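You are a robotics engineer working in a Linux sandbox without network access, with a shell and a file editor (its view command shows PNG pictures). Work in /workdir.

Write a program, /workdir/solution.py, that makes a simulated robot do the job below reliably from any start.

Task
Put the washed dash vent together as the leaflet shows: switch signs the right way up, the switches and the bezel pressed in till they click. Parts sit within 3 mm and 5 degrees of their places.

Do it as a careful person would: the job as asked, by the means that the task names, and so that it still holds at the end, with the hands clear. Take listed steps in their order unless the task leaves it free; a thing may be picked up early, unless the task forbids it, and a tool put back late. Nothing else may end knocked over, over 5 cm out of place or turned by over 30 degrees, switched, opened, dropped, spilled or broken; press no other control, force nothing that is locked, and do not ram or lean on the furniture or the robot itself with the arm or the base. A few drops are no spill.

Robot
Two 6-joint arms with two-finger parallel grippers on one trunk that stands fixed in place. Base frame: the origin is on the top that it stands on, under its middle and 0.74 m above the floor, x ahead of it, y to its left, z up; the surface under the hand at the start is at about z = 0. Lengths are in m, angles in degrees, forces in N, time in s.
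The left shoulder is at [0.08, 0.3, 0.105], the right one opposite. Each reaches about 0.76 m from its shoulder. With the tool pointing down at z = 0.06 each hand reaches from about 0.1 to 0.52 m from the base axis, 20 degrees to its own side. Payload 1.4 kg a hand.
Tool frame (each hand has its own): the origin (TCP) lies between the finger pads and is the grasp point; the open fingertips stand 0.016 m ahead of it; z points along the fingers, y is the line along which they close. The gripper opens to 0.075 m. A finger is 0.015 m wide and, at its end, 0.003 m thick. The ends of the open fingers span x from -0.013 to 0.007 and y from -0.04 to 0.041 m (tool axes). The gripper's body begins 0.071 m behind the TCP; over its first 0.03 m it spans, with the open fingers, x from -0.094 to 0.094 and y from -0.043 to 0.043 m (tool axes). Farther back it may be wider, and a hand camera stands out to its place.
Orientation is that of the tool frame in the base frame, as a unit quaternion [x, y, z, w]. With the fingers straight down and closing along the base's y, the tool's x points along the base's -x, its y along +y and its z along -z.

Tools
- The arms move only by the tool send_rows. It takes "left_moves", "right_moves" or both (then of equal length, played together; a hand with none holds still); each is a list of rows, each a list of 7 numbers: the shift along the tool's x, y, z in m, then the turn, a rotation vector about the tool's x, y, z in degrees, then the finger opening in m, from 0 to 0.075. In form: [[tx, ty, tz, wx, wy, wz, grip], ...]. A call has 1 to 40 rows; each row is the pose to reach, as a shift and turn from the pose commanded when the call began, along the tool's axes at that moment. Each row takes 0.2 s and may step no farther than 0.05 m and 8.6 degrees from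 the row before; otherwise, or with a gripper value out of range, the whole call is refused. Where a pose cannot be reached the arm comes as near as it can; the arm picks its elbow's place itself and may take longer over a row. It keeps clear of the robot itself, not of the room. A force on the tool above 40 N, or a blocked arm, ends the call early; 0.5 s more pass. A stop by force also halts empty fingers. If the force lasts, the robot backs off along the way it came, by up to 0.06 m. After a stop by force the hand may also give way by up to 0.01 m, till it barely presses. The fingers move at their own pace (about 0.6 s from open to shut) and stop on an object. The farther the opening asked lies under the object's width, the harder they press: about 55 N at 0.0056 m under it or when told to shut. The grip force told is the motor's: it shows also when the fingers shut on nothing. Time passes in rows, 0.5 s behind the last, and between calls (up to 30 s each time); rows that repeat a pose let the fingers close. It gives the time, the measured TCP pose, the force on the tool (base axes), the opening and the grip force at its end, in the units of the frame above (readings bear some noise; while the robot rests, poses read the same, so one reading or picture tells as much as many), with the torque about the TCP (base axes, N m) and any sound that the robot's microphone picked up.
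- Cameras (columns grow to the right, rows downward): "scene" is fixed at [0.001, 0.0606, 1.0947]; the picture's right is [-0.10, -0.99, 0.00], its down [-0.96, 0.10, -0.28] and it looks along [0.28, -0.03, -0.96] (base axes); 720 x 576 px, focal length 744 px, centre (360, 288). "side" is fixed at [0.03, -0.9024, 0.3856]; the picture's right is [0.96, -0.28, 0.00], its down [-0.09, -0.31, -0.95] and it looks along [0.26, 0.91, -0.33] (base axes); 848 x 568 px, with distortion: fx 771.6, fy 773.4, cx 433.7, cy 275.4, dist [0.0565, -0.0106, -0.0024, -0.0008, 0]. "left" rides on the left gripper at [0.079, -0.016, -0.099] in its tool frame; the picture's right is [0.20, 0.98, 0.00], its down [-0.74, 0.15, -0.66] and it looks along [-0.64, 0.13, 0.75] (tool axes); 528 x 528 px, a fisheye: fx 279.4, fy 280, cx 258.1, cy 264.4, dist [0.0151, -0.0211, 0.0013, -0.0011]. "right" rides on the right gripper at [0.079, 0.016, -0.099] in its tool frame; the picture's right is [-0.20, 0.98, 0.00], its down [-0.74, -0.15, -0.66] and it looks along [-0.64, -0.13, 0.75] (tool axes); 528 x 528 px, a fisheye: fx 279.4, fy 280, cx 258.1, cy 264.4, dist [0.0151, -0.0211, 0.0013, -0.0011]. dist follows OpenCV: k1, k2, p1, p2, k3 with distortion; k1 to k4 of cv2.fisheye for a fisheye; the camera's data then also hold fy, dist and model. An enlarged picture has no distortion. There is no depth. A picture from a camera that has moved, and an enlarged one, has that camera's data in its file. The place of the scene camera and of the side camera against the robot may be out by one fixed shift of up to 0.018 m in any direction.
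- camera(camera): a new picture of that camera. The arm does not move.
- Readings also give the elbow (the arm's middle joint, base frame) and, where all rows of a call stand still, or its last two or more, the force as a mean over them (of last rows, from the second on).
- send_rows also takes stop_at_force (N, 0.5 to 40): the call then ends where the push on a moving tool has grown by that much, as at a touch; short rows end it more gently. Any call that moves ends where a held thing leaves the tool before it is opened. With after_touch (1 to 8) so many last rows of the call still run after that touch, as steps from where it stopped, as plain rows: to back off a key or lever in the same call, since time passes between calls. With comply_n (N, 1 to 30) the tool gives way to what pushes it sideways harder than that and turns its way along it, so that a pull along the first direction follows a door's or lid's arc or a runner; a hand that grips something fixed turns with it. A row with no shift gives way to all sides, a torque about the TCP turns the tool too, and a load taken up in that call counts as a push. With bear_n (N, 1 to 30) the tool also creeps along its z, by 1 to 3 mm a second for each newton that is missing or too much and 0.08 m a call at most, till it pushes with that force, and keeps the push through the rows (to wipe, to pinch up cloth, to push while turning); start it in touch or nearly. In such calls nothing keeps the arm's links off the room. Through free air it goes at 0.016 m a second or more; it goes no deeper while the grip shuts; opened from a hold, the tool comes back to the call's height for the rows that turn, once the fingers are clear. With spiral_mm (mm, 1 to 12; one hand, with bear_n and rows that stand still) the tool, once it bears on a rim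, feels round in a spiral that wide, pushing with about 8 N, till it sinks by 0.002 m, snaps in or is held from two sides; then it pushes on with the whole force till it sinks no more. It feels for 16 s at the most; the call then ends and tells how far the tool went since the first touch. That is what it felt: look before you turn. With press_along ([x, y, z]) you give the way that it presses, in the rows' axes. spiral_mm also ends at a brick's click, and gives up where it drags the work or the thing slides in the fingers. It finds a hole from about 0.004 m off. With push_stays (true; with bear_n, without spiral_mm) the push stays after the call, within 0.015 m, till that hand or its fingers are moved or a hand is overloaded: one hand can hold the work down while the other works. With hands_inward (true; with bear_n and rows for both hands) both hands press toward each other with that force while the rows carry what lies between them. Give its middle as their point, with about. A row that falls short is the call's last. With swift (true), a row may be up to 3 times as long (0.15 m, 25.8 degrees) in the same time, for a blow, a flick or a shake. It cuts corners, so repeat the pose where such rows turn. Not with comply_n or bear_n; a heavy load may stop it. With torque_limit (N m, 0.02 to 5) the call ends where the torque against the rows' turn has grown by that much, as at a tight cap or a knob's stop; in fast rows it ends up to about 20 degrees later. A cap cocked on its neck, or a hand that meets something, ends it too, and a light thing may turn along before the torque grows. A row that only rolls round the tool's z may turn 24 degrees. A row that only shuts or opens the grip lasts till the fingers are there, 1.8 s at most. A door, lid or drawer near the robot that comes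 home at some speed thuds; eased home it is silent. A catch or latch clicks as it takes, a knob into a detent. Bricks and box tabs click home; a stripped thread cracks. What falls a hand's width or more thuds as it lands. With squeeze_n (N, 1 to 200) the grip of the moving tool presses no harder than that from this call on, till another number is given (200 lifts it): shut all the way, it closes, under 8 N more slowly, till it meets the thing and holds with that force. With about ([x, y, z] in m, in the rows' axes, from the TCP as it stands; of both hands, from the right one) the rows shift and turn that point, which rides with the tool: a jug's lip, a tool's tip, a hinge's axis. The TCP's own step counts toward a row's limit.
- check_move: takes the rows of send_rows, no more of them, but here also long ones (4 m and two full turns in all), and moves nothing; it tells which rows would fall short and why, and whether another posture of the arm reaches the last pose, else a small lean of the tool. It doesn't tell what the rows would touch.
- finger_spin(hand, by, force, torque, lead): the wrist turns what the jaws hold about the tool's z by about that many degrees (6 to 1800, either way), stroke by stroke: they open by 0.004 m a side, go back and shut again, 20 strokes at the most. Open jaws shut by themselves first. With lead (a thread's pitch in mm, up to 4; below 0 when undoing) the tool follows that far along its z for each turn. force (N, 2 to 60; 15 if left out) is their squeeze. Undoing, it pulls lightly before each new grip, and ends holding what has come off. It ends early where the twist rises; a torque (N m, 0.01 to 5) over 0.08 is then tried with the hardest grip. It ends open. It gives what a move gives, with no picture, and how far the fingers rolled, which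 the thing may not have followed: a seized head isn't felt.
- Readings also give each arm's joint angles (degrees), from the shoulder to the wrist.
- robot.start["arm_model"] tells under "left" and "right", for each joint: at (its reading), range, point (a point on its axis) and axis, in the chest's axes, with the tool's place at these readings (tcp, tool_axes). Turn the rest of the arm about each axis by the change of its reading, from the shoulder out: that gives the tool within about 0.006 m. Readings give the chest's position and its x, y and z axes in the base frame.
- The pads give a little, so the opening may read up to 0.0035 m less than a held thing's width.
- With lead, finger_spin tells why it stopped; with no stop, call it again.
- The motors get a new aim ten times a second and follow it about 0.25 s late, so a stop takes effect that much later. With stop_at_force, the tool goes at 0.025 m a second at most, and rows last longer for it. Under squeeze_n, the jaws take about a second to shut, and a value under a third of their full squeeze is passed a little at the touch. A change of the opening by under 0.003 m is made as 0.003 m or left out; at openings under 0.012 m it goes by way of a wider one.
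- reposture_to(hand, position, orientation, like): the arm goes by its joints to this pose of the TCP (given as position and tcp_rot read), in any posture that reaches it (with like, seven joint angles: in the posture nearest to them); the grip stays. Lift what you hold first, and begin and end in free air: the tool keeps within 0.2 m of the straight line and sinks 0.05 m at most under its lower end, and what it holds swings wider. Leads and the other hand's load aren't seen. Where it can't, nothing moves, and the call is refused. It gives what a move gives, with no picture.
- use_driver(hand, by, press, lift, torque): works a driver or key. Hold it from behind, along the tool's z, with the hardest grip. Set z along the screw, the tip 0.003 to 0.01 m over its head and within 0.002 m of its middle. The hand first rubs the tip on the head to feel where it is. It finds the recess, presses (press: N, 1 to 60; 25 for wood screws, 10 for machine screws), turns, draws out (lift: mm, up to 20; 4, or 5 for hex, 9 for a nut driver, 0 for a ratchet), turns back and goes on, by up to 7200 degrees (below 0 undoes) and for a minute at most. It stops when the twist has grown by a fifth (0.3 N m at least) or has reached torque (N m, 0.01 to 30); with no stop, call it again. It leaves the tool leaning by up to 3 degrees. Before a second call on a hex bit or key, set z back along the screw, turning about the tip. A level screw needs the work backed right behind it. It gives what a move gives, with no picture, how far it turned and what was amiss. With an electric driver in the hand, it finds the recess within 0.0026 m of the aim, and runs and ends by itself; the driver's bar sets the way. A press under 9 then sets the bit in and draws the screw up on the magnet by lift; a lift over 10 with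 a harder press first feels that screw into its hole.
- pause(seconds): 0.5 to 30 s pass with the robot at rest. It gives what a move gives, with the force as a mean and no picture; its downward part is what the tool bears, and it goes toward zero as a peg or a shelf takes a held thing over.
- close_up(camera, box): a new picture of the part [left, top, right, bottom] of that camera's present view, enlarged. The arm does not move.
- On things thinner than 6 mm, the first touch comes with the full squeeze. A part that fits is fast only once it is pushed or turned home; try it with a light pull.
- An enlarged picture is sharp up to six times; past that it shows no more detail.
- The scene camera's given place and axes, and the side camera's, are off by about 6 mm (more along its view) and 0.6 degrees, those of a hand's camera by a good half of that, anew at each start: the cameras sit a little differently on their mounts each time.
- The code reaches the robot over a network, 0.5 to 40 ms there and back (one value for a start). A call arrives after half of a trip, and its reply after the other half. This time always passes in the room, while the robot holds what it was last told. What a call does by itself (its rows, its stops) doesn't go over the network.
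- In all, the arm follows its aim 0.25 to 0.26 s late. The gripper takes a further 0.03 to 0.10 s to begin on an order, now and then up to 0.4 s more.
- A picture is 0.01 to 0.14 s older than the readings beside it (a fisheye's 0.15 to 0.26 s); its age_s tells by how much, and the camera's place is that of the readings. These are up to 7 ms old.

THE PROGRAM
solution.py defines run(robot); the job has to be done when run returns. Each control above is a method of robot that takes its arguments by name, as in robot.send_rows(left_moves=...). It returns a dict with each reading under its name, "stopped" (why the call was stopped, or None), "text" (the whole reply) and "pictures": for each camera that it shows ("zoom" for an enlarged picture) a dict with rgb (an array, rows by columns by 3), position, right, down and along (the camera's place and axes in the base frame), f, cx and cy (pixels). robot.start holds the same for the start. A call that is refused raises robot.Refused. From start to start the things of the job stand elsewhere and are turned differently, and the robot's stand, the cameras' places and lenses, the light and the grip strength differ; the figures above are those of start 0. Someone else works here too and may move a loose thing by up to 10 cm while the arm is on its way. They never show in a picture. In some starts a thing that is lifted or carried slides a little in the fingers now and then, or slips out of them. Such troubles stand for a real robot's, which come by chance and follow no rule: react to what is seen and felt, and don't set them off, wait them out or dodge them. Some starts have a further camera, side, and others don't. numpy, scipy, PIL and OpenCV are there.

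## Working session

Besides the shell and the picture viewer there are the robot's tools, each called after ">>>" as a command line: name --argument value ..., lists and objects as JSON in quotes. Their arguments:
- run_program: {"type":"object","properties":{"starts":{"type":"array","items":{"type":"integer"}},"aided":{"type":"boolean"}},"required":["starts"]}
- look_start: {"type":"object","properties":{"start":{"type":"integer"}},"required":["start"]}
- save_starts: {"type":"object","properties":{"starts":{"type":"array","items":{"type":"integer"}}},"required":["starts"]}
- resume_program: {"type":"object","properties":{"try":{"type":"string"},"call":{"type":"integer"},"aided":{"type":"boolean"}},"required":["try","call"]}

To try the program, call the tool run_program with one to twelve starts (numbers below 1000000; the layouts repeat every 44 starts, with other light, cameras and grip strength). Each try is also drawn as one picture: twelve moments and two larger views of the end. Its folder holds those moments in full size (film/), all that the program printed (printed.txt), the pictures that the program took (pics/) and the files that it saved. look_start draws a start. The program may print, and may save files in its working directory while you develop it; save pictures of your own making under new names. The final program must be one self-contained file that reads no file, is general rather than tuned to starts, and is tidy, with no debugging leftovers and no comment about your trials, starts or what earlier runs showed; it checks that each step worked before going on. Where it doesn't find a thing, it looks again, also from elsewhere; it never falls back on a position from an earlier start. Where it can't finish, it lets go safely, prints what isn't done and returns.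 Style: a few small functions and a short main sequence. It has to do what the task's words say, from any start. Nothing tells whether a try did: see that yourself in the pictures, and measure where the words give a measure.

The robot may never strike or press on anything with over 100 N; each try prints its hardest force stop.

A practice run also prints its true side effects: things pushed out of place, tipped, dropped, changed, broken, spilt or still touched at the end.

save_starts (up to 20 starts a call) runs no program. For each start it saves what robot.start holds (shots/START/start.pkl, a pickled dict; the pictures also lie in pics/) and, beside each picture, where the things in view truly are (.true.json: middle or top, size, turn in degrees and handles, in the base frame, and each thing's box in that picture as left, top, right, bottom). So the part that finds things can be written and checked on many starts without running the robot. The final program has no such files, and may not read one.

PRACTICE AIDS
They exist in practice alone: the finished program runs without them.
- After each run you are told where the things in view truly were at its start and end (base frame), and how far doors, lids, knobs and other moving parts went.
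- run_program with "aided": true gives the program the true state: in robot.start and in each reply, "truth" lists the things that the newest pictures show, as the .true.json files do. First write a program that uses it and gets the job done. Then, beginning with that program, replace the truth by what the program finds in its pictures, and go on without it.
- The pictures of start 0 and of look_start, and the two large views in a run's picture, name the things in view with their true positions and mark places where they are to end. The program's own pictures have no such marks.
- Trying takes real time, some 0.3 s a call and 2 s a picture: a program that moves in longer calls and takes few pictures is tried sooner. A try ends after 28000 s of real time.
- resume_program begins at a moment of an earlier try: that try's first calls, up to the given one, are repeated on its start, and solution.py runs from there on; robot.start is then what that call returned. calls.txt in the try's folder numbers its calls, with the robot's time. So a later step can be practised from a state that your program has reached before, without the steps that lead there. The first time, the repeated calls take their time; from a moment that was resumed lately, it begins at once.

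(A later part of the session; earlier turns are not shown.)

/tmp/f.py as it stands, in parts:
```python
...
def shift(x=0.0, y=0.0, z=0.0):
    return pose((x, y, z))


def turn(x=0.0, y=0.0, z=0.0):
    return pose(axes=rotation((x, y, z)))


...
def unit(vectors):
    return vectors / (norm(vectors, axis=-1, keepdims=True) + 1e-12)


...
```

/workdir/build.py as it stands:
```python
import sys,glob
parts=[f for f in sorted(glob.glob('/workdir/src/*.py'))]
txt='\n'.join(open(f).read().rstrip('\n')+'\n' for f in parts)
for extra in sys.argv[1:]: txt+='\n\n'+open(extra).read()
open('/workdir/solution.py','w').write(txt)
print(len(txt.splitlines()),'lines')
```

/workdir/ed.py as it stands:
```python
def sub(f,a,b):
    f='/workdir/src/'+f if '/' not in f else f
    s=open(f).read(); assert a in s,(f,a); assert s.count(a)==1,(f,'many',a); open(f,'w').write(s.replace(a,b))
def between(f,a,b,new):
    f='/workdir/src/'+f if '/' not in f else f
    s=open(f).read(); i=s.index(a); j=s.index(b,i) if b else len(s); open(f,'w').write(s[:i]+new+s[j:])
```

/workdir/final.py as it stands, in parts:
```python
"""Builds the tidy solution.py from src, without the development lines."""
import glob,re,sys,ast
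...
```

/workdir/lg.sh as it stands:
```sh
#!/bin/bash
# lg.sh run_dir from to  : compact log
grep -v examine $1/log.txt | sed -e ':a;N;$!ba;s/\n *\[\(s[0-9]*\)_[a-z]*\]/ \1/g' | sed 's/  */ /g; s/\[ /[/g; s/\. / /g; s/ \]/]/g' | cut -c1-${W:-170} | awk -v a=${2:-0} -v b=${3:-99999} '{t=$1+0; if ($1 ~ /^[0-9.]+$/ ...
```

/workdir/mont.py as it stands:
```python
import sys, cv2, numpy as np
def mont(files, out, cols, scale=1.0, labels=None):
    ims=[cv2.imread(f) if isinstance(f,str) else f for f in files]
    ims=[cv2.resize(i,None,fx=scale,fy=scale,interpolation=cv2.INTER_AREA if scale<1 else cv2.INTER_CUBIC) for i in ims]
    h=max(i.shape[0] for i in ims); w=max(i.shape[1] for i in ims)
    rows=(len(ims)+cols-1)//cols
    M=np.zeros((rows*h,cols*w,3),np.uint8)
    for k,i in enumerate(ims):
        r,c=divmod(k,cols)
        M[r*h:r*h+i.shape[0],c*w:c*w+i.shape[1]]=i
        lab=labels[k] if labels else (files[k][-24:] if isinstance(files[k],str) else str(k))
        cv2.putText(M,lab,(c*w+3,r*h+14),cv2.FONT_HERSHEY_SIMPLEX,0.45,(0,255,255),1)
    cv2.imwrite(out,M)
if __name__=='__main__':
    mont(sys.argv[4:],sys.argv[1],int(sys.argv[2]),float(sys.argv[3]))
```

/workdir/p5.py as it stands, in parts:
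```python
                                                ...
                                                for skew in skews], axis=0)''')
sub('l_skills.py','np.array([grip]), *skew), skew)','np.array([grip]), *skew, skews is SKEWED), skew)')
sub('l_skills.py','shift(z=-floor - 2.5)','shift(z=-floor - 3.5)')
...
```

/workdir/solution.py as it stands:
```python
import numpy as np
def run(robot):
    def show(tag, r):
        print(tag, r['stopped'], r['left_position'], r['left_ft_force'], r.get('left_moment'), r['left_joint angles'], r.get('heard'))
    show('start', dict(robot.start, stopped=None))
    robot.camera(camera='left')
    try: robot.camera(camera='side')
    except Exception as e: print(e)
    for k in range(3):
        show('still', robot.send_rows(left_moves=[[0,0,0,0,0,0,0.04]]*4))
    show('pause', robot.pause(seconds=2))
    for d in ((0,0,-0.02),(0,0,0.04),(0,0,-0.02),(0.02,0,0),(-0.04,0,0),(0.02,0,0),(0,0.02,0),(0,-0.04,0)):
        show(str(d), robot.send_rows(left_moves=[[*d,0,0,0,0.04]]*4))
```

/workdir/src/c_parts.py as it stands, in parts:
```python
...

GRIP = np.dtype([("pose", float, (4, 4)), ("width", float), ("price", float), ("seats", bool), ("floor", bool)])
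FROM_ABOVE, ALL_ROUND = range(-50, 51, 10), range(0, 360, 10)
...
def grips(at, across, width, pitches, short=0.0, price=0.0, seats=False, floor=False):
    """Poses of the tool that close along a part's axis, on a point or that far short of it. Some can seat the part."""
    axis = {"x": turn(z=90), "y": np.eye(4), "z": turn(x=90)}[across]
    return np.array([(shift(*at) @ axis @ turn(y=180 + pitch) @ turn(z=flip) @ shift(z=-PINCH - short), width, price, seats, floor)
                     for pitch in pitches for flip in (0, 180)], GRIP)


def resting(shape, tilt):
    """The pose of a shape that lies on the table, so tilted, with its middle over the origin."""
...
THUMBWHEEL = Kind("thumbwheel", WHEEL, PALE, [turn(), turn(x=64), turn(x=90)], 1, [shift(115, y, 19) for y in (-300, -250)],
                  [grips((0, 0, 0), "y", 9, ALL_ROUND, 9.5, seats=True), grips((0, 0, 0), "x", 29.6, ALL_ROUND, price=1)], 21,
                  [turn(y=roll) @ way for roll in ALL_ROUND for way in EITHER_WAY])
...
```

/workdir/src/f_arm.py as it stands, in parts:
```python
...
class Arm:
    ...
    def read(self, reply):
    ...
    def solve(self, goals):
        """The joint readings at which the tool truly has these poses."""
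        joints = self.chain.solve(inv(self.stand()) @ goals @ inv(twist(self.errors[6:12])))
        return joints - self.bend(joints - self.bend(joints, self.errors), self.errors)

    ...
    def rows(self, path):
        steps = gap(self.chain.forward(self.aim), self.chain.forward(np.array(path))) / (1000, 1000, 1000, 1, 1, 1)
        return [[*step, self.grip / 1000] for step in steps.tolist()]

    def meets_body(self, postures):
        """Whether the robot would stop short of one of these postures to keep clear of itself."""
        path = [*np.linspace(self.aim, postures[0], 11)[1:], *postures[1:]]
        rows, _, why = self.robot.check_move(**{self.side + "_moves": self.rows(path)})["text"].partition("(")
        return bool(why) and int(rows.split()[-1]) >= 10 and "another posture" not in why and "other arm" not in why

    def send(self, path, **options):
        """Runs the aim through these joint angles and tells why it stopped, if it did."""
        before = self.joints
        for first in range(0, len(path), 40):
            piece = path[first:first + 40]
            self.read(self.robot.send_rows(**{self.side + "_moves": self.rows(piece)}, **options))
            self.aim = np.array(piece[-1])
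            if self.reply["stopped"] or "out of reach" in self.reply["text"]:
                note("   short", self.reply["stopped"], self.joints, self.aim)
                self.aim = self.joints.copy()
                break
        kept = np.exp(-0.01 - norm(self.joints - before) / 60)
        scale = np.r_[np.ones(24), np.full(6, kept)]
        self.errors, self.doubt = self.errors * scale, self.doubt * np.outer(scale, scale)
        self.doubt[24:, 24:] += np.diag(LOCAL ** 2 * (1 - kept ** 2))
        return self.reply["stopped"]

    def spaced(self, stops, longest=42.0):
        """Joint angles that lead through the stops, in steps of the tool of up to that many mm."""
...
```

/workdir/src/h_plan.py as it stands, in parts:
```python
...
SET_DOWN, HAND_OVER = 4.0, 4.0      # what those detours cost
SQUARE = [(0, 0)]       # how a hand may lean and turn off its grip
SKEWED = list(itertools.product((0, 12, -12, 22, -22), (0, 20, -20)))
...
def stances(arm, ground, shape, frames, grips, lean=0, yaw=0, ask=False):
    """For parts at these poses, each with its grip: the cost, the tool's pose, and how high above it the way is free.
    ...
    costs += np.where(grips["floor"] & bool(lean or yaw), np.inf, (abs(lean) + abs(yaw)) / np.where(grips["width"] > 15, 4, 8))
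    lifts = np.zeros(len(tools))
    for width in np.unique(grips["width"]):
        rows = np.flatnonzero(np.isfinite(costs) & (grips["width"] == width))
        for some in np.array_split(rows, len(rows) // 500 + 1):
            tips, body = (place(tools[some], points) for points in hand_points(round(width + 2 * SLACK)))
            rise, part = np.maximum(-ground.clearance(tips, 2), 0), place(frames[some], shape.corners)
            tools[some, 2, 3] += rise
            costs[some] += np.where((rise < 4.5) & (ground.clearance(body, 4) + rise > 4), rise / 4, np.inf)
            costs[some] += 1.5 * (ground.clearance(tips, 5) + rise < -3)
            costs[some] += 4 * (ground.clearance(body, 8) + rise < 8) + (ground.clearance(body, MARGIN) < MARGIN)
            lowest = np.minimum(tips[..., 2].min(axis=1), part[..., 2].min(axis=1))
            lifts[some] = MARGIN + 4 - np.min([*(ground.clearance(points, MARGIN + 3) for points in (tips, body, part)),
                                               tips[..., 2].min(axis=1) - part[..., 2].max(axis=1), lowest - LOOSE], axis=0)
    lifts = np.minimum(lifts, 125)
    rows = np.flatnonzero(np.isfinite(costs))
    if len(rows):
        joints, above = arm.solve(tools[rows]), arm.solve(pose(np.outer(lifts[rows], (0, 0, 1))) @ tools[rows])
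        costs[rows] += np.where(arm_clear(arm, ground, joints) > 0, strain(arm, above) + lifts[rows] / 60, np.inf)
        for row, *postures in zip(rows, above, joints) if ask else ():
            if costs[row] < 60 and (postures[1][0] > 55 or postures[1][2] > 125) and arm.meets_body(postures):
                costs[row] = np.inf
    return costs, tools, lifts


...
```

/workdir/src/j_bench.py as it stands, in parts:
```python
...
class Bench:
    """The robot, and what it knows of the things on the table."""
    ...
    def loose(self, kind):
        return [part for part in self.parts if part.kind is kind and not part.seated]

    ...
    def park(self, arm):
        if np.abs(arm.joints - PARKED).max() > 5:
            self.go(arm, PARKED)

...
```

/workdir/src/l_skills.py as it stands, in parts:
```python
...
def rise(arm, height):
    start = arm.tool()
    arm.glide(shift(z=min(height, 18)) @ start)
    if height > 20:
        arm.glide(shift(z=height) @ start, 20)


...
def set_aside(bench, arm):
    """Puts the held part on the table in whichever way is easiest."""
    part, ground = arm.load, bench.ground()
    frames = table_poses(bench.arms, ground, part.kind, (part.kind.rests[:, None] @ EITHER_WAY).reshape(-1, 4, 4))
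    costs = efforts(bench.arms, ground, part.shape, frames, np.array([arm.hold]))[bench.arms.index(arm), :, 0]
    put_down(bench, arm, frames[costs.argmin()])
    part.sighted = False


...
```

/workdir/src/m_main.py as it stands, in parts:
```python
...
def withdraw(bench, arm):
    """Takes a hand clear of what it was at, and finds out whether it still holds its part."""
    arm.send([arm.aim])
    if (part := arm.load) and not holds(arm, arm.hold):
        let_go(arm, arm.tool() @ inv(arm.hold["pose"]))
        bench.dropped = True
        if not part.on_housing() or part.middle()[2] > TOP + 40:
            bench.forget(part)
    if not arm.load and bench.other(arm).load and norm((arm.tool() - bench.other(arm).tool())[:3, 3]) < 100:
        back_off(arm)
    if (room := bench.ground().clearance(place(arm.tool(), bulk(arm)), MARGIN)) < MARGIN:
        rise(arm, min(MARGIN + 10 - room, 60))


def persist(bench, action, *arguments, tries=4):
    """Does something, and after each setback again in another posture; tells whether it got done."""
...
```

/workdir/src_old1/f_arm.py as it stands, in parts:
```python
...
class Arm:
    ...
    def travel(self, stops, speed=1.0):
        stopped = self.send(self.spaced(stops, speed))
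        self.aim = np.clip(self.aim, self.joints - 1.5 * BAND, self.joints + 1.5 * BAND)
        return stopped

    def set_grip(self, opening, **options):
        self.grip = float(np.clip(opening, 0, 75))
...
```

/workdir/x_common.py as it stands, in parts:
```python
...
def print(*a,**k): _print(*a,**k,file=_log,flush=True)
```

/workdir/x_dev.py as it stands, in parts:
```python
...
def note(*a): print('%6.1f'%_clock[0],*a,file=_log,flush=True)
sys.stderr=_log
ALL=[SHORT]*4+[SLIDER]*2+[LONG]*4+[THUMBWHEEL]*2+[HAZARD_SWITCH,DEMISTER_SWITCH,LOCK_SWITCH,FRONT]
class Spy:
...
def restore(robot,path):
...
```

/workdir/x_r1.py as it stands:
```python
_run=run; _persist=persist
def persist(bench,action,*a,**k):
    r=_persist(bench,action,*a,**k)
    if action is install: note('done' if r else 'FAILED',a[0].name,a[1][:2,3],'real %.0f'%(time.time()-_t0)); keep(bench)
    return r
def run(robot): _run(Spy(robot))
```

>>> resume_program --try "043_start50" --call 421

```text
start 50: the program ran to its end; ended at 185 s after 14 calls; force stops 0; side effects: none; picture: runs/044_start50/film.png
truly, at the start (base frame, m): short vane middle [0.24, -0.445, 0.016], turned -90.0 degrees; short vane middle [0.272, -0.445, 0.016], turned -90.0 degrees; short vane middle [0.304, -0.445, 0.016], turned -90.0 degrees; short vane middle [0.336, -0.445, 0.016], turned -90.0 degrees; long vane middle [0.25, 0.105, 0.017], turned -90.0 degrees; long vane middle [0.282, 0.105, 0.017], turned -90.0 degrees; long vane middle [0.346, 0.105, 0.017], turned -90.0 degrees; long vane middle [0.41, 0.105, 0.017], turned -90.0 degrees; slider vane middle [0.314, 0.105, 0.02], turned -90.0 degrees; slider vane middle [0.147, 0.024, 0.004], turned 116.0 degrees; vent thumbwheel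 middle [0.212, -0.556, 0.015], turned 164.0 degrees; vent thumbwheel middle [0.097, -0.461, 0.015], turned 128.0 degrees; hazard switch middle [0.554, -0.4, 0.014], turned 22.0 degrees; demister switch middle [0.517, -0.524, 0.014], turned 111.0 degrees; lock switch middle [0.55, -0.339, 0.014], turned -14.0 degrees; vent bezel middle [0.388, -0.138, 0.009], turned 85.0 degrees
truly, at the end (base frame, m): short vane middle [0.27, -0.084, 0.031], turned 0.0 degrees; short vane middle [0.27, -0.122, 0.031], turned 0.0 degrees; short vane middle [0.304, -0.445, 0.016], turned -90.0 degrees; short vane middle [0.336, -0.445, 0.016], turned -90.0 degrees; long vane middle [0.25, 0.105, 0.017], turned -90.0 degrees; long vane middle [0.282, 0.105, 0.017], turned -90.0 degrees; long vane middle [0.346, 0.105, 0.017], turned -90.0 degrees; long vane middle [0.41, 0.105, 0.017], turned -90.0 degrees; slider vane middle [0.314, 0.105, 0.02], turned -90.0 degrees; slider vane middle [0.147, 0.024, 0.004], turned 116.0 degrees; vent thumbwheel middle [0.212, -0.556, 0.015], turned 164.0 degrees; vent thumbwheel middle [0.097, -0.461, 0.015], turned 128.0 degrees; hazard switch middle [0.554, -0.4, 0.014], turned 22.0 degrees; demister switch middle [0.517, -0.524, 0.014], turned 111.0 degrees; lock switch middle [0.55, -0.339, 0.014], turned -14.0 degrees; vent bezel middle [0.388, -0.138, 0.009], turned 85.0 degrees
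start None [-0.1761, 0.5012, 0.1743] [-0.5, 0.9, 0.4] [0.01, 0.01, -0.05] [-139.8, 10.7, 0.0, 80.6, 79.5, 89.8, 0.8] None
still stopped in row 4 (left hand): the arm was blocked; the commanded pose is now the measured one [-0.176, 0.5013, 0.1744] [-0.8, 0.3, -0.3] [-0.03, 0.0, 0.0] [-139.8, 10.7, 0.0, 80.6, 79.5, 89.9, 0.8] None
still stopped in row 4 (left hand): the arm was blocked; the commanded pose is now the measured one [-0.176, 0.5013, 0.1744] [0.1, -0.2, 0.3] [0.0, -0.01, 0.0] [-139.8, 10.7, 0.0, 80.6, 79.5, 89.9, 0.8] None
still stopped in row 4 (left hand): the arm was blocked; the commanded pose is now the measured one [-0.176, 0.5013, 0.1744] [0.2, 0.5, -0.1] [-0.01, -0.02, 0.0] [-139.8, 10.7, 0.0, 80.6, 79.5, 89.9, 0.8] None
pause None [-0.176, 0.5013, 0.1744] [0.5, -0.8, 0.9] [0.03, -0.04, 0.02] [-139.8, 10.7, 0.0, 80.6, 79.5, 89.9, 0.8] None
(0, 0, -0.02) None [-0.1727, 0.4987, 0.1917] [0.8, -2.1, -1.6] [0.02, 0.0, 0.0] [-139.7, 11.0, 0.0, 76.3, 83.8, 89.9, 0.8] None
(0, 0, 0.04) None [-0.1787, 0.5042, 0.1577] [-1.4, -0.2, 0.7] [-0.03, -0.02, -0.02] [-139.7, 10.5, 0.0, 84.7, 75.3, 89.9, 0.8] None
(0, 0, -0.02) None [-0.1752, 0.5008, 0.1719] [0.8, -1.7, -1.0] [0.04, 0.03, -0.01] [-139.7, 10.7, 0.0, 81.2, 79.3, 89.9, 0.8] None
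(0.02, 0, 0) None [-0.1636, 0.4902, 0.1716] [-2.3, 2.4, 1.1] [0.02, -0.01, -0.04] [-139.8, 6.9, 0.0, 85.8, 78.2, 89.8, 0.6] None
(-0.04, 0, 0) None [-0.1888, 0.5133, 0.1776] [2.9, -2.4, -2.0] [0.02, 0.02, 0.0] [-139.6, 15.0, 0.0, 74.6, 81.3, 89.9, 1.0] None
(0.02, 0, 0) None [-0.1773, 0.5028, 0.1736] [-2.3, 1.1, 2.2] [-0.01, -0.02, -0.03] [-139.7, 11.4, 0.0, 80.0, 79.7, 89.9, 0.8] None
(0, 0.02, 0) None [-0.1887, 0.4881, 0.1731] [-2.6, 2.7, 2.2] [0.0, 0.03, 0.03] [-142.8, 11.3, 0.0, 80.2, 79.6, 89.7, -2.0] None
(0, -0.04, 0) None [-0.1616, 0.5163, 0.1733] [1.4, -2.2, -2.2] [0.01, 0.01, -0.04] [-136.2, 10.8, 0.0, 80.8, 79.6, 90.1, 4.1] None
```

```bash
cd /workdir; ls runs/043_start44/state_* | tr '\n' ' '; awk '$2>=795 && $2<=817 && $4!="check_move"' runs/043_start44/calls.txt | tr '\n' ';'; W=200 ./lg.sh runs/043_start44 785 811 | grep -v "guises\|reach \[" | tail -8
```

```text
runs/043_start44/state_1492.pkl runs/043_start44/state_1562.pkl runs/043_start44/state_1700.pkl runs/043_start44/state_2068.pkl runs/043_start44/state_2547.pkl runs/043_start44/state_2787.pkl runs/043_start44/state_2908.pkl runs/043_start44/state_3118.pkl runs/043_start44/state_341.pkl runs/043_start44/state_3882.pkl runs/043_start44/state_4078.pkl runs/043_start44/state_4397.pkl runs/043_start44/state_4458.pkl runs/043_start44/state_4461.pkl runs/043_start44/state_4464.pkl runs/043_start44/state_4515.pkl runs/043_start44/state_4518.pkl runs/043_start44/state_4521.pkl runs/043_start44/state_734.pkl runs/043_start44/state_981.pkl 3183 798.8 s send_rows;3184 803.9 s send_rows;3185 810.1 s send_rows;3186 810.1 s camera;3187 815.3 s close_up;3188 816.3 s send_rows;3189 817.0 s send_rows; 788.2 state 3118
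 791.6 locate left 0.89 0.86 163 [-1.1 0.1 -0.5 -0.1 -0.2 0.2]
 791.6 sight any 0.77 0.73 first 0.76 0.73
 791.6 sight thumbwheel 0.76 0.73 167 [0.4 1.3 1.5 -0.1 0.3 -0.3] TRUE [-145 -284 15.] err [0.4 1.8 1.4] tilt 0/4 yaw -21 s122
 791.6 pick thumbwheel right [-144.6 -282.2 16.4] width 9.0 tool z [-1.5 -4.5 -8.8] (12, -20)
 810.1 locate wider 0.66 0.73
 810.1 locate right 0.66 0.56 500 [-0 0.2 0.5 -0 0.1 -0.1]
 810.1 sight thumbwheel 0.77 0.73 165 [-0.9 -1 -0.3 0.1 0.5 0.3] TRUE [-145 -284 15.] err [-0.5 0.7 1.1] tilt 0/4 yaw -21 s123
```

```bash
cd /workdir; cat > x_res.py <<'E'
def run(robot):
    bench=restore(Spy(robot),'/workdir/runs/043_start44/state_3118.pkl'); arm=bench.arms[1]
    P=dict(at=[49.5,-3.5,128.6,82.9,97.8,3],A=[50.5,-1.1,134.7,75,98.5,3.5],A2=[50.7,0.7,137.7,69.9,98.6,3.2],B=[44.9,-4,128.7,84.6,87.7,-29.9],B2=[26.2,-15,131.8,84.2,75.4,-48.8],C=[73.3,2.5,131.6,83.9,106.5,-8.3],D=[67.4,9,136.9,71.7,100.1,-21.2],E=[33.2,-16.1,133.8,83,100.6,53.6])
    note(arm.aim, arm.chain.limits)
    for k,p in P.items():
        p=np.array(p,float)
        for grip in (21,75):
            arm.grip=grip
            path=[*np.linspace(arm.aim,p,11)[1:],p]
            note(k,grip,arm.meets_body([p,p]),robot.check_move(right_moves=arm.rows(path))['text'][:330].replace('\n',' / '))
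E
python3 build.py x_dev.py x_r1.py x_res.py
```

```text
2015 lines
```

>>> resume_program --try "043_start44" --call 3118 --aided true

```text
start 44: the program ran to its end; ended at 789 s after 32 calls; force stops 0; side effects: none; picture: runs/045_start44/film.png
truly, at the start (base frame, m): short vane middle [0.24, -0.245, 0.016], turned -90.0 degrees; short vane middle [0.272, -0.245, 0.016], turned -90.0 degrees; short vane middle [0.304, -0.245, 0.016], turned -90.0 degrees; short vane middle [0.336, -0.245, 0.016], turned -90.0 degrees; long vane middle [0.25, 0.305, 0.017], turned -90.0 degrees; long vane middle [0.282, 0.305, 0.017], turned -90.0 degrees; long vane middle [0.346, 0.305, 0.017], turned -90.0 degrees; long vane middle [0.41, 0.305, 0.017], turned -90.0 degrees; slider vane middle [0.045, 0.116, 0.004], turned 163.0 degrees; slider vane middle [0.512, 0.361, 0.004], turned -80.0 degrees; vent thumbwheel middle [0.184, -0.027, 0.015], turned -65.0 degrees; vent thumbwheel middle [0.125, -0.254, 0.015], turned -21.0 degrees; hazard switch middle [0.491, -0.252, 0.014], turned 159.0 degrees; demister switch middle [0.302, -0.417, 0.014], turned 41.0 degrees; lock switch middle [0.431, -0.153, 0.014], turned -171.0 degrees; vent bezel middle [0.412, 0.044, 0.009], turned -89.0 degrees
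truly, at the end (base frame, m): short vane middle [0.27, -0.056, 0.031], turned -180.0 degrees; short vane middle [0.27, 0.078, 0.031], turned -180.0 degrees; short vane middle [0.27, 0.116, 0.031], turned -180.0 degrees; short vane middle [0.271, -0.018, 0.031], turned 0.0 degrees; long vane middle [0.247, 0.096, 0.06], turned 90.0 degrees; long vane middle [0.293, 0.096, 0.06], turned 90.0 degrees; long vane middle [0.293, -0.037, 0.06], turned 90.0 degrees; long vane middle [0.247, -0.038, 0.06], turned 90.0 degrees; slider vane middle [0.27, -0.037, 0.063], turned 90.0 degrees; slider vane middle [0.27, 0.097, 0.063], turned 90.0 degrees; vent thumbwheel middle [0.27, 0.161, 0.062], turned 90.0 degrees; vent thumbwheel middle [0.125, -0.254, 0.015], turned -21.0 degrees; hazard switch middle [0.491, -0.252, 0.014], turned 159.0 degrees; demister switch middle [0.302, -0.417, 0.014], turned 41.0 degrees; lock switch middle [0.431, -0.153, 0.014], turned -171.0 degrees; vent bezel middle [0.412, 0.044, 0.009], turned -89.0 degrees
```

```bash
cd /workdir; cat runs/045_start44/log.txt
```

```text
   0.0 [-140.   10.   80.   80.   90.    0.] [[-148.  173.]
 [ -88.  118.]
 [   2.  175.]
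 [ -88.   88.]
 [   2.  178.]
 [-118.  118.]]
   0.0 at 21 False right hand would fall short: row 10, 11 (row 10: the arm would meet the robot's body; short by 0.023 m and 219.0 degrees; another posture of the arm reaches the last pose)
   0.0 at 75 False right hand would fall short: row 10, 11 (row 10: the arm would meet the robot's body; short by 0.023 m and 219.0 degrees; another posture of the arm reaches the last pose)
   0.0 A 21 True right hand would fall short: row 10, 11 (row 10: the arm would meet the robot's body; short by 0.024 m and 231.0 degrees; no clear posture reaches the last pose from here; it does with the tool turned by [-12.0, 9.0, -2.0] degrees about the base axes)
   0.0 A 75 True right hand would fall short: row 10, 11 (row 10: the arm would meet the robot's body; short by 0.024 m and 231.0 degrees; no clear posture reaches the last pose from here; it does with the tool turned by [-12.0, 9.0, -2.0] degrees about the base axes)
   0.0 A2 21 True right hand would fall short: row 10, 11 (row 10: the arm would meet the robot's body; short by 0.025 m and 233.0 degrees; no clear posture reaches the last pose from here; it does with the tool turned by [-12.0, 9.0, -2.0] degrees about the base axes)
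   0.0 A2 75 True right hand would fall short: row 10, 11 (row 10: the arm would meet the robot's body; short by 0.025 m and 233.0 degrees; no clear posture reaches the last pose from here; it does with the tool turned by [-12.0, 9.0, -2.0] degrees about the base axes)
   0.0 B 21 False right hand would fall short: row 9, 10, 11 (row 9: joint 6 at its end (1 is at the shoulder); short by 0.025 m and 186.0 degrees; another posture of the arm reaches the last pose)
   0.0 B 75 False right hand would fall short: row 9, 10, 11 (row 9: joint 6 at its end (1 is at the shoulder); short by 0.025 m and 186.0 degrees; another posture of the arm reaches the last pose)
   0.0 B2 21 True right hand would fall short: row 9, 10, 11 (row 9: joint 4, 6 at its end (1 is at the shoulder); short by 0.025 m and 184.0 degrees; no clear posture reaches the last pose from here; it does with the tool turned by [12.0, 7.0, -5.0] degrees about the base axes)
   0.0 B2 75 True right hand would fall short: row 9, 10, 11 (row 9: joint 4, 6 at its end (1 is at the shoulder); short by 0.025 m and 184.0 degrees; no clear posture reaches the last pose from here; it does with the tool turned by [12.0, 7.0, -5.0] degrees about the base axes)
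   0.0 C 21 True right hand would fall short: row 9, 10, 11 (row 9: joint 6 at its end (1 is at the shoulder); short by 0.02 m and 182.0 degrees; no clear posture reaches the last pose from here; it does with the tool turned by [-10.0, 8.0, -8.0] degrees about the base axes)
   0.0 C 75 True right hand would fall short: row 9, 10, 11 (row 9: joint 6 at its end (1 is at the shoulder); short by 0.02 m and 182.0 degrees; no clear posture reaches the last pose from here; it does with the tool turned by [-10.0, 8.0, -8.0] degrees about the base axes)
   0.0 D 21 True right hand would fall short: row 8, 10, 11 (row 8: joint 6 at its end (1 is at the shoulder); short by 0.029 m and 187.0 degrees; no clear posture reaches the last pose from here)
   0.0 D 75 True right hand would fall short: row 8, 10, 11 (row 8: joint 6 at its end (1 is at the shoulder); short by 0.029 m and 187.0 degrees; no clear posture reaches the last pose from here)
   0.0 E 21 True right hand would fall short: row 10, 11 (row 10: the arm would meet the robot's body; short by 0.015 m and 5.0 degrees; no clear posture reaches the last pose from here)
   0.0 E 75 True right hand would fall short: row 10, 11 (row 10: the arm would meet the robot's body; short by 0.015 m and 5.0 degrees; no clear posture reaches the last pose from here)
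```

```bash
cd /workdir; cat > t57.py <<'E'
import sys; sys.argv=['x']
exec(open('solution.py').read().replace("sys.stderr=_log",""))
class R: 
    start={}; Refused=Exception
bench=restore(R(),'/workdir/runs/043_start44/state_3118.pkl')
Arm.meets_body=lambda s,p: False
part=bench.loose(THUMBWHEEL)[0]
part.frame=shift(-145,-284,15)@turn(z=-21)
print(part.frame[:3,3], part.frame[:3,1])
ground=bench.ground(part); G=part.kind.grips
for arm in bench.arms:
    out=[]
    for skew in SKEWED:
        c,t,l=stances(arm,ground,part.shape,np.repeat(part.frame[None],len(G),0),G,*skew)
        for i in np.flatnonzero(np.isfinite(c)):
            if t[i,2,2]<-0.5: out.append((c[i],skew,G[i]['width'],t[i,:3,2].round(2),arm.solve(t[i]).round(),l[i]))
    out.sort(key=lambda o:o[0]); print(arm.side,len(out))
    for o in out[:14]: print('  %.1f'%o[0],*o[1:])
E
python3 t57.py
```

```text
[-145. -284.   15.] [0.4 0.9 0. ]
left 21
  11.4 (22, 0) 9.0 [ 0.  -0.4 -0.9] [79. 50. 55. 49. 88. 60.] 54.167059084081345
  12.1 (22, 20) 9.0 [-0.2 -0.4 -0.9] [75. 55. 48. 57. 75. 73.] 49.9
  13.0 (22, 20) 9.0 [-0.  -0.4 -0.9] [78. 50. 56. 51. 85. 77.] 49.9
  13.9 (22, 0) 9.0 [ 0.2 -0.5 -0.9] [83. 44. 67. 39. 98. 63.] 81.25033219466138
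  14.2 (22, -20) 9.0 [ 0.  -0.5 -0.9] [80. 46. 63. 40. 87. 43.] 49.9
  14.9 (-22, 20) 9.0 [-0.5 -0.3 -0.8] [  77.   55.   47.   63.   56. -107.] 49.9
  15.0 (12, -20) 9.0 [ 0.3 -0.5 -0.8] [ 85.  45.  65.  39. 103.  43.] 83.1325278794379
  15.5 (22, 20) 9.0 [ 0.2 -0.4 -0.9] [82. 46. 62. 47. 97. 80.] 70.68462265302313
  16.2 (22, -20) 9.0 [ 0.2 -0.6 -0.8] [83. 39. 78. 25. 96. 45.] 49.9
  16.7 (-22, 20) 9.0 [-0.3 -0.3 -0.9] [  80.   49.   56.   55.   67. -102.] 73.19731620142178
  17.3 (22, 0) 9.0 [ 0.3 -0.5 -0.8] [ 86.  40.  76.  30. 109.  65.] 110.22277602090234
  17.4 (12, 20) 29.6 [-0.2 -0.6 -0.8] [79. 42. 77. 22. 73. -3.] 125.0
  17.5 (12, -20) 9.0 [ 0.4 -0.5 -0.8] [ 88.  39.  79.  24. 112.  44.] 78.18134910610915
  18.0 (-12, 0) 29.6 [-0.1 -0.7 -0.8] [ 83.  38.  83.  16.  81. -30.] 51.35919635804559
right 21
  5.2 (0, 0) 9.0 [-0.5  0.2 -0.9] [ -1.   2. 139.  70.  78.  15.] 49.9
  5.6 (0, 0) 29.6 [-0.2 -0.5 -0.9] [ 54.   5. 138.  69.  95. -17.] 49.9
  6.8 (12, 0) 9.0 [-0.4 -0.1 -0.9] [ 11.  -4. 139.  71.  87.  31.] 49.9
  7.0 (12, 0) 9.0 [-0.2 -0.1 -1. ] [ 18. -14. 142.  70.  91.  37.] 49.9
  7.5 (0, 20) 9.0 [-0.5  0.  -0.9] [ 11.   5. 136.  71.  82.   7.] 49.9
  8.7 (0, -20) 9.0 [-0.4  0.3 -0.9] [-13.  -2. 143.  69.  75.  22.] 49.9
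  9.9 (12, 20) 9.0 [-0.3 -0.2 -0.9] [ 22.  -3. 138.  70.  91.  23.] 49.9
  10.0 (-12, 20) 9.0 [-0.5  0.2 -0.8] [  4.   5. 137.  71.  76.  -5.] 49.9
  10.1 (12, -20) 9.0 [-0.4  0.1 -0.9] [  0.  -7. 142.  71.  84.  39.] 49.9
  10.4 (0, -20) 29.6 [-0.3 -0.4 -0.9] [ 42.   7. 136.  69.  92. -10.] 49.9
  10.7 (12, -20) 9.0 [-0.3 -0.  -1. ] [  8. -16. 144.  71.  89.  47.] 52.920788637575356
  12.4 (0, -20) 9.0 [-0.5  0.4 -0.8] [-16.  10. 139.  71.  73.  17.] 49.9
  13.0 (22, 20) 9.0 [-0.2 -0.4 -0.9] [ 35.  -7. 139.  71.  99.  37.] 49.9
  13.5 (22, 20) 9.0 [-0.  -0.4 -0.9] [ 43. -15. 142.  70. 104.  43.] 49.9
```

```bash
cd /workdir; cat sn.py | head -8; python3 sn.py runs/043_start44 132 133 134 135 136 137 138 139; W=190 ./lg.sh runs/043_start44 1009 1085 | grep -v "guises\|reach \["; grep -h "hand over" runs/04[3]*/log.txt runs/038*/log.txt runs/034*/log.txt | awk '{print $4,$5}' | sort | uniq -c
```

```text
import sys,glob
from mont import mont
d=sys.argv[1]; fs=[glob.glob('%s/s%03d_*.jpg'%(d,int(k)))[0] for k in sys.argv[2:]]
mont(fs,'v/a.png',min(4,len(fs)),0.85 if len(fs)>3 else 1,[f.split('/')[-1] for f in fs])
1013.5 plan thumbwheel cost 8.3 first 0.0
1013.5 hand over thumbwheel from right
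1023.2 locate right 0.90 0.88 500 [-0.4 0.4 -0 -0.1 -0.1 0]
1023.2 hold wider 0.42 0.36 146 first 0.43 0.40
1023.2 hold 0.43 0.40 81 [0.2 0.1 0.4 0.2 -1.7 -0.2] op 27.9 TRUE [27 -29 194.] err [-0.4 -1.5 0.4] tilt 111/105 yaw -28 s137
1029.5 locate left 0.91 0.90 500 [-0.8 -0 -0.4 0 -0.2 -0.1]
1029.5 register 0.97 251 [-0.2 -0.1 -0.2 0 -0 -0.1]
1029.5 sight thumbwheel 0.32 0.27 175 [7.3 7.1 -16.3 1.9 -2.3 -1.3] TRUE [27 -29 194.] err [7 5.3 -15.7] tilt 111/102 yaw -27 s138
1029.5 SETBACK Setback('the thumbwheel is not where it was') [('install', 1863), ('advance', 1837), ('hand_over', 1685), ('sight', 1489)]
1031.3 put down thumbwheel [70 -390 10.2]
1040.7 locate right 0.72 0.68 500 [-0.2 -0.2 0.2 0 -0 -0.1]
1040.7 hold wider 0.51 0.37 81 first 0.37 0.32
1040.7 hold 0.37 0.32 111 [-1.2 0.3 -1.2 -0.1 -1.9 0] op 27.9 TRUE [75 -385 60.] err [-1.5 -1 2.7] tilt 73/66 yaw 16 s139
1049.7 locate right 0.91 0.85 393 [-0.6 -0.4 -0.3 0.1 -0 -0.1]
1049.7 sight any 0.69 0.63 first 0.39 0.37
1049.7 sight thumbwheel 0.69 0.63 174 [0.3 -0.1 0 136.7 14.8 83.2] TRUE [71 -390 10.] err [-0.7 -0.1 0.3] tilt 90/90 yaw -60 s140
1049.7 plan thumbwheel cost 8.5 first 1.9
1049.7 pick thumbwheel right [70.3 -390.1 10.3] width 29.6 tool z [0.3 1 -9.9] (0, 0)
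1058.5 locate right 0.93 0.89 300 [0.8 -0.2 -0.4 0 0.1 -0.1]
1058.5 sight any 0.69 0.63 first 0.65 0.62
1058.5 sight thumbwheel 0.65 0.62 174 [-0.1 -0.1 -0.7 -1.3 -1.8 0.2] TRUE [71 -390 10.] err [-0.8 -0.1 -0.4] tilt 90/87 yaw -60 s141
1062.7 sight thumbwheel 0.65 0.63 174 [-0.9 -0.4 -0.7 -0.6 3.4 -0] TRUE [71 -390 10.] err [-1.7 -0.5 -1.2] tilt 90/87 yaw -60 s142
1065.8 closed 28.6 of 29.6
1068.5 hold wider 0.67 0.66 114 first 0.66 0.64
1068.5 hold 0.66 0.64 114 [-0.4 -0.4 -0.3 -0.4 2.5 -0] op 28.6 TRUE [74 -391 61.] err [-1.4 -1.8 -1.6] tilt 90/90 yaw -162 s143
1068.5 plan thumbwheel cost 6.7 first 0.0
1068.5 hand over thumbwheel from right
1073.4 locate right 0.92 0.91 500 [0.2 0.2 -0.3 -0 0.1 -0.1]
1073.4 hold 0.75 0.72 115 [0.3 0 -0.3 -0.2 0.2 0] op 28.6 TRUE [24 -34 182.] err [0.1 0.3 -1.6] tilt 120/119 yaw -99 s144
1079.6 locate left 0.91 0.89 500 [-0.6 0.4 0.1 -0.1 -0.1 -0.1]
1079.6 register 0.95 181 [-0 0 -0 0 -0 -0.]
1079.6 sight thumbwheel 0.76 0.74 163 [0.4 -0.7 1.8 0.7 -3.4 -0.3] TRUE [24 -34 183.] err [0.5 -0.3 -0.8] tilt 120/117 yaw -99 s145
1083.9 register 0.00 0 [0 0 -0 0 -0 0.]
1083.9 sight thumbwheel 0.80 0.78 152 [-0.8 1.5 0.5 -0.8 3.1 0.2] TRUE [24 -33 183.] err [-0.3 0.2 -0.3] tilt 120/119 yaw -99 s146
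     52 slider vane
      9 thumbwheel from
```

View /workdir/v/a.png

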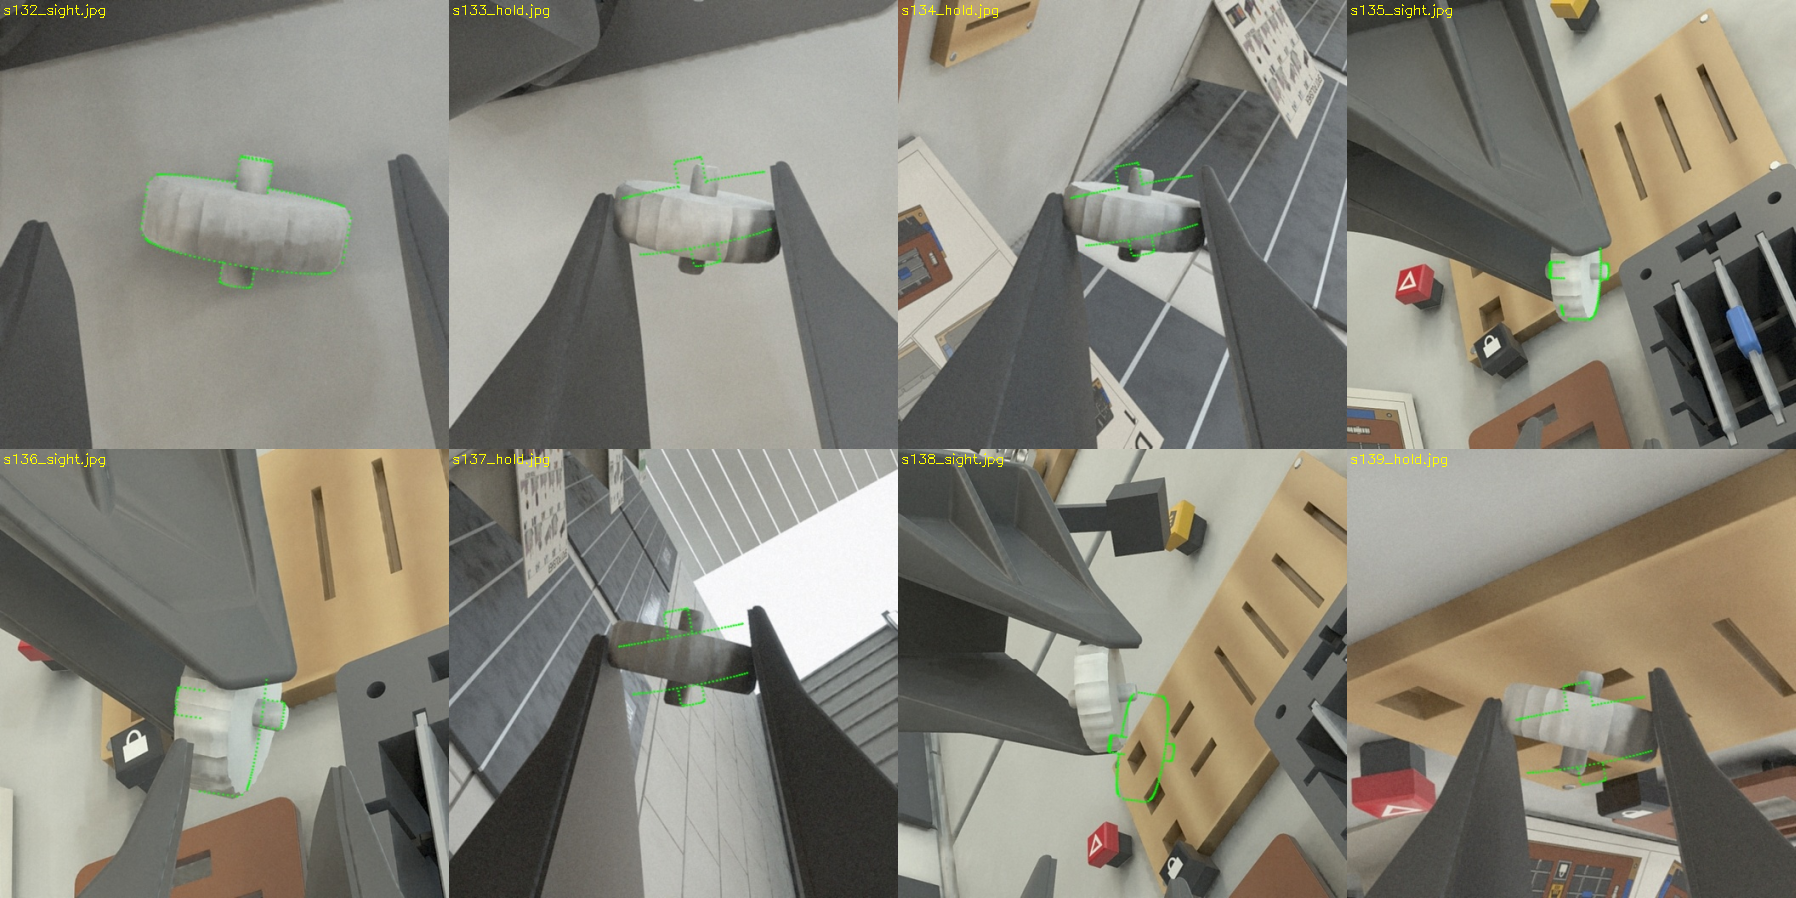

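```bash
cd /workdir; cat > p6.py <<'E'
from ed import *
sub('c_parts','grips((0, 0, 0), "x", 29.6, ALL_ROUND, price=1)','grips((0, 0, 0), "x", 28, ALL_ROUND, price=1)')
sub('c_parts','GRIP = np.dtype([("pose", float, (4, 4)), ("width", float), ("price", float), ("seats", bool), ("floor", bool)])',
 'GRIP = np.dtype([("pose", float, (4, 4)), ("width", float), ("price", float), ("seats", bool), ("floor", bool), ("give", float)])')
sub('c_parts','''    """Poses of the tool that close along a part's axis, on a point or that far short of it. Some can seat the part."""
    axis = {"x": turn(z=90), "y": np.eye(4), "z": turn(x=90)}[across]
    return np.array([(shift(*at) @ axis @ turn(y=180 + pitch) @ turn(z=flip) @ shift(z=-PINCH - short), width, price, seats, floor)
''','''    """Poses of the tool that close along a part's axis, on a point or that far short of it.

    Some can seat the part, and some need the fingertips on the floor. give is how much higher the hand may stay.
    """
    axis = {"x": turn(z=90), "y": np.eye(4), "z": turn(x=90)}[across]
    return np.array([(shift(*at) @ axis @ turn(y=180 + pitch) @ turn(z=flip) @ shift(z=-PINCH - short), width, price, seats, floor, 4.5)
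''')
sub('h_plan','np.where((rise < 4.5) &','np.where((rise < grips["give"][some]) &')
between('f_arm','    def meets_body(','    def send(','''    def meets_body(self, joints):
        """Whether the robot would stop short of a posture to keep clear of itself."""
        rows = np.array(self.rows(np.linspace(self.aim, joints, 11)[1:]))
        for before, row in zip(rows[:, 3:6], rows[1:, 3:6]):
            row -= 360 * unit(row) * (norm(row - before) > 180)
        text = self.robot.check_move(**{self.side + "_moves": rows.tolist()})["text"]
        "short" in text and note("    oracle", self.side, joints, text[28:250])
        return "no clear posture" in text and "other arm" not in text

''')
sub('h_plan','''        for row, *postures in zip(rows, above, joints) if ask else ():
            if costs[row] < 60 and (postures[1][0] > 55 or postures[1][2] > 125) and arm.meets_body(postures):
                costs[row] = np.inf
''','''        for row, low, high in zip(rows, joints, above) if ask else ():
            if costs[row] < 60 and (low[0] > 55 or low[2] > 125) and any(arm.meets_body(one + TIGHTER) for one in (low, high)):
                costs[row] += np.inf if any(arm.meets_body(one) for one in (low, high)) else 8
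''')
sub('h_plan','''SQUARE = [(0, 0)] ''','''TIGHTER = np.array([1.5, 0, 2.5, 0, 0, 0])      # a change of the joints that takes the hand nearer to the robot's body
SQUARE = [(0, 0)] ''')
sub('f_arm','''            self.aim = np.array(piece[-1])
            if self.reply["stopped"] or "out of reach" in self.reply["text"]:
''','''            self.aim, stopped = np.array(piece[-1]), self.reply["stopped"]
            if stopped and "blocked" in stopped and np.abs(self.aim - self.joints).max() < 1.5:
                self.aim, stopped = self.joints.copy(), None
            if stopped or "out of reach" in self.reply["text"]:
''')
sub('f_arm','''        return self.reply["stopped"]

    def spaced''','''        return stopped

    def spaced''')
sub('l_skills','''    part, ground = arm.load, bench.ground()
    frames''','''    part, ground = arm.load, bench.ground()
    arm.hold["give"], arm.hold["seats"] = 20, False
    frames''')
sub('m_main','''        rise(arm, min(MARGIN + 10 - room, 60))
''','''        rise(arm, min(MARGIN + 10 - room, 60))
    if arm.joints[2] > 120 and not arm.load:
        bench.park(arm)
''')
E
cat ed.py; python3 p6.py
cat > x_res.py <<'E'
def run(robot):
    bench=restore(Spy(robot),'/workdir/runs/043_start44/state_3118.pkl'); bench.watcher=None
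    for step in JOB[11:12]:
        if not persist(bench,install,*step,tries=12): break
    for arm in bench.arms: persist(bench,Bench.park,arm)
E
python3 build.py x_dev.py x_r1.py x_res.py
```

```text
def sub(f,a,b):
    f='/workdir/src/'+f if '/' not in f else f
    s=open(f).read(); assert a in s,(f,a); assert s.count(a)==1,(f,'many',a); open(f,'w').write(s.replace(a,b))
def between(f,a,b,new):
    f='/workdir/src/'+f if '/' not in f else f
    s=open(f).read(); i=s.index(a); j=s.index(b,i) if b else len(s); open(f,'w').write(s[:i]+new+s[j:])
2010 linesTraceback (most recent call last):
  File "/workdir/p6.py", line 2, in <module>
    sub('c_parts','grips((0, 0, 0), "x", 29.6, ALL_ROUND, price=1)','grips((0, 0, 0), "x", 28, ALL_ROUND, price=1)')
    ~~~^^^^^^^^^^^^^^^^^^^^^^^^^^^^^^^^^^^^^^^^^^^^^^^^^^^^^^^^^^^^^^^^^^^^^^^^^^^^^^^^^^^^^^^^^^^^^^^^^^^^^^^^^^^^^
  File "/workdir/ed.py", line 3, in sub
    s=open(f).read(); assert a in s,(f,a); assert s.count(a)==1,(f,'many',a); open(f,'w').write(s.replace(a,b))
      ~~~~^^^
FileNotFoundError: [Errno 2] No such file or directory: '/workdir/src/c_parts'
```

>>> resume_program --try "043_start44" --call 3118 --aided true

```text
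start 44: the program ran to its end; ended at 1086 s after 784 calls; force stops 0; side effects: none; picture: runs/046_start44/film.png
truly, at the start (base frame, m): short vane middle [0.24, -0.245, 0.016], turned -90.0 degrees; short vane middle [0.272, -0.245, 0.016], turned -90.0 degrees; short vane middle [0.304, -0.245, 0.016], turned -90.0 degrees; short vane middle [0.336, -0.245, 0.016], turned -90.0 degrees; long vane middle [0.25, 0.305, 0.017], turned -90.0 degrees; long vane middle [0.282, 0.305, 0.017], turned -90.0 degrees; long vane middle [0.346, 0.305, 0.017], turned -90.0 degrees; long vane middle [0.41, 0.305, 0.017], turned -90.0 degrees; slider vane middle [0.045, 0.116, 0.004], turned 163.0 degrees; slider vane middle [0.512, 0.361, 0.004], turned -80.0 degrees; vent thumbwheel middle [0.184, -0.027, 0.015], turned -65.0 degrees; vent thumbwheel middle [0.125, -0.254, 0.015], turned -21.0 degrees; hazard switch middle [0.491, -0.252, 0.014], turned 159.0 degrees; demister switch middle [0.302, -0.417, 0.014], turned 41.0 degrees; lock switch middle [0.431, -0.153, 0.014], turned -171.0 degrees; vent bezel middle [0.412, 0.044, 0.009], turned -89.0 degrees
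truly, at the end (base frame, m): short vane middle [0.27, -0.056, 0.031], turned -180.0 degrees; short vane middle [0.27, 0.078, 0.031], turned -180.0 degrees; short vane middle [0.27, 0.116, 0.031], turned -180.0 degrees; short vane middle [0.271, -0.018, 0.031], turned 0.0 degrees; long vane middle [0.247, 0.096, 0.06], turned 90.0 degrees; long vane middle [0.293, 0.096, 0.06], turned 90.0 degrees; long vane middle [0.293, -0.037, 0.06], turned 90.0 degrees; long vane middle [0.247, -0.038, 0.06], turned 90.0 degrees; slider vane middle [0.27, -0.037, 0.063], turned 90.0 degrees; slider vane middle [0.27, 0.097, 0.063], turned 90.0 degrees; vent thumbwheel middle [0.27, 0.161, 0.062], turned 90.0 degrees; vent thumbwheel middle [0.125, -0.254, 0.015], turned -21.0 degrees; hazard switch middle [0.491, -0.252, 0.014], turned 159.0 degrees; demister switch middle [0.302, -0.417, 0.014], turned 41.0 degrees; lock switch middle [0.431, -0.153, 0.014], turned -171.0 degrees; vent bezel middle [0.412, 0.044, 0.009], turned -89.0 degrees
setback: the right hand doesn't get to the thumbwheel
setback: the right arm fell short (None)
setback: the right arm fell short (None)
setback: the right arm fell short (None)
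setback: the right arm fell short (stopped in row 21 (right hand): the arm was blocked (arm near the robot's body); the commanded pose is now the measured one)
setback: the right arm fell short (None)
setback: the right arm fell short (None)
setback: the right hand has no room at the thumbwheel
setback: the right hand doesn't get to the thumbwheel
setback: the right arm fell short (None)
setback: the right arm fell short (None)
setback: the right arm fell short (None)
```

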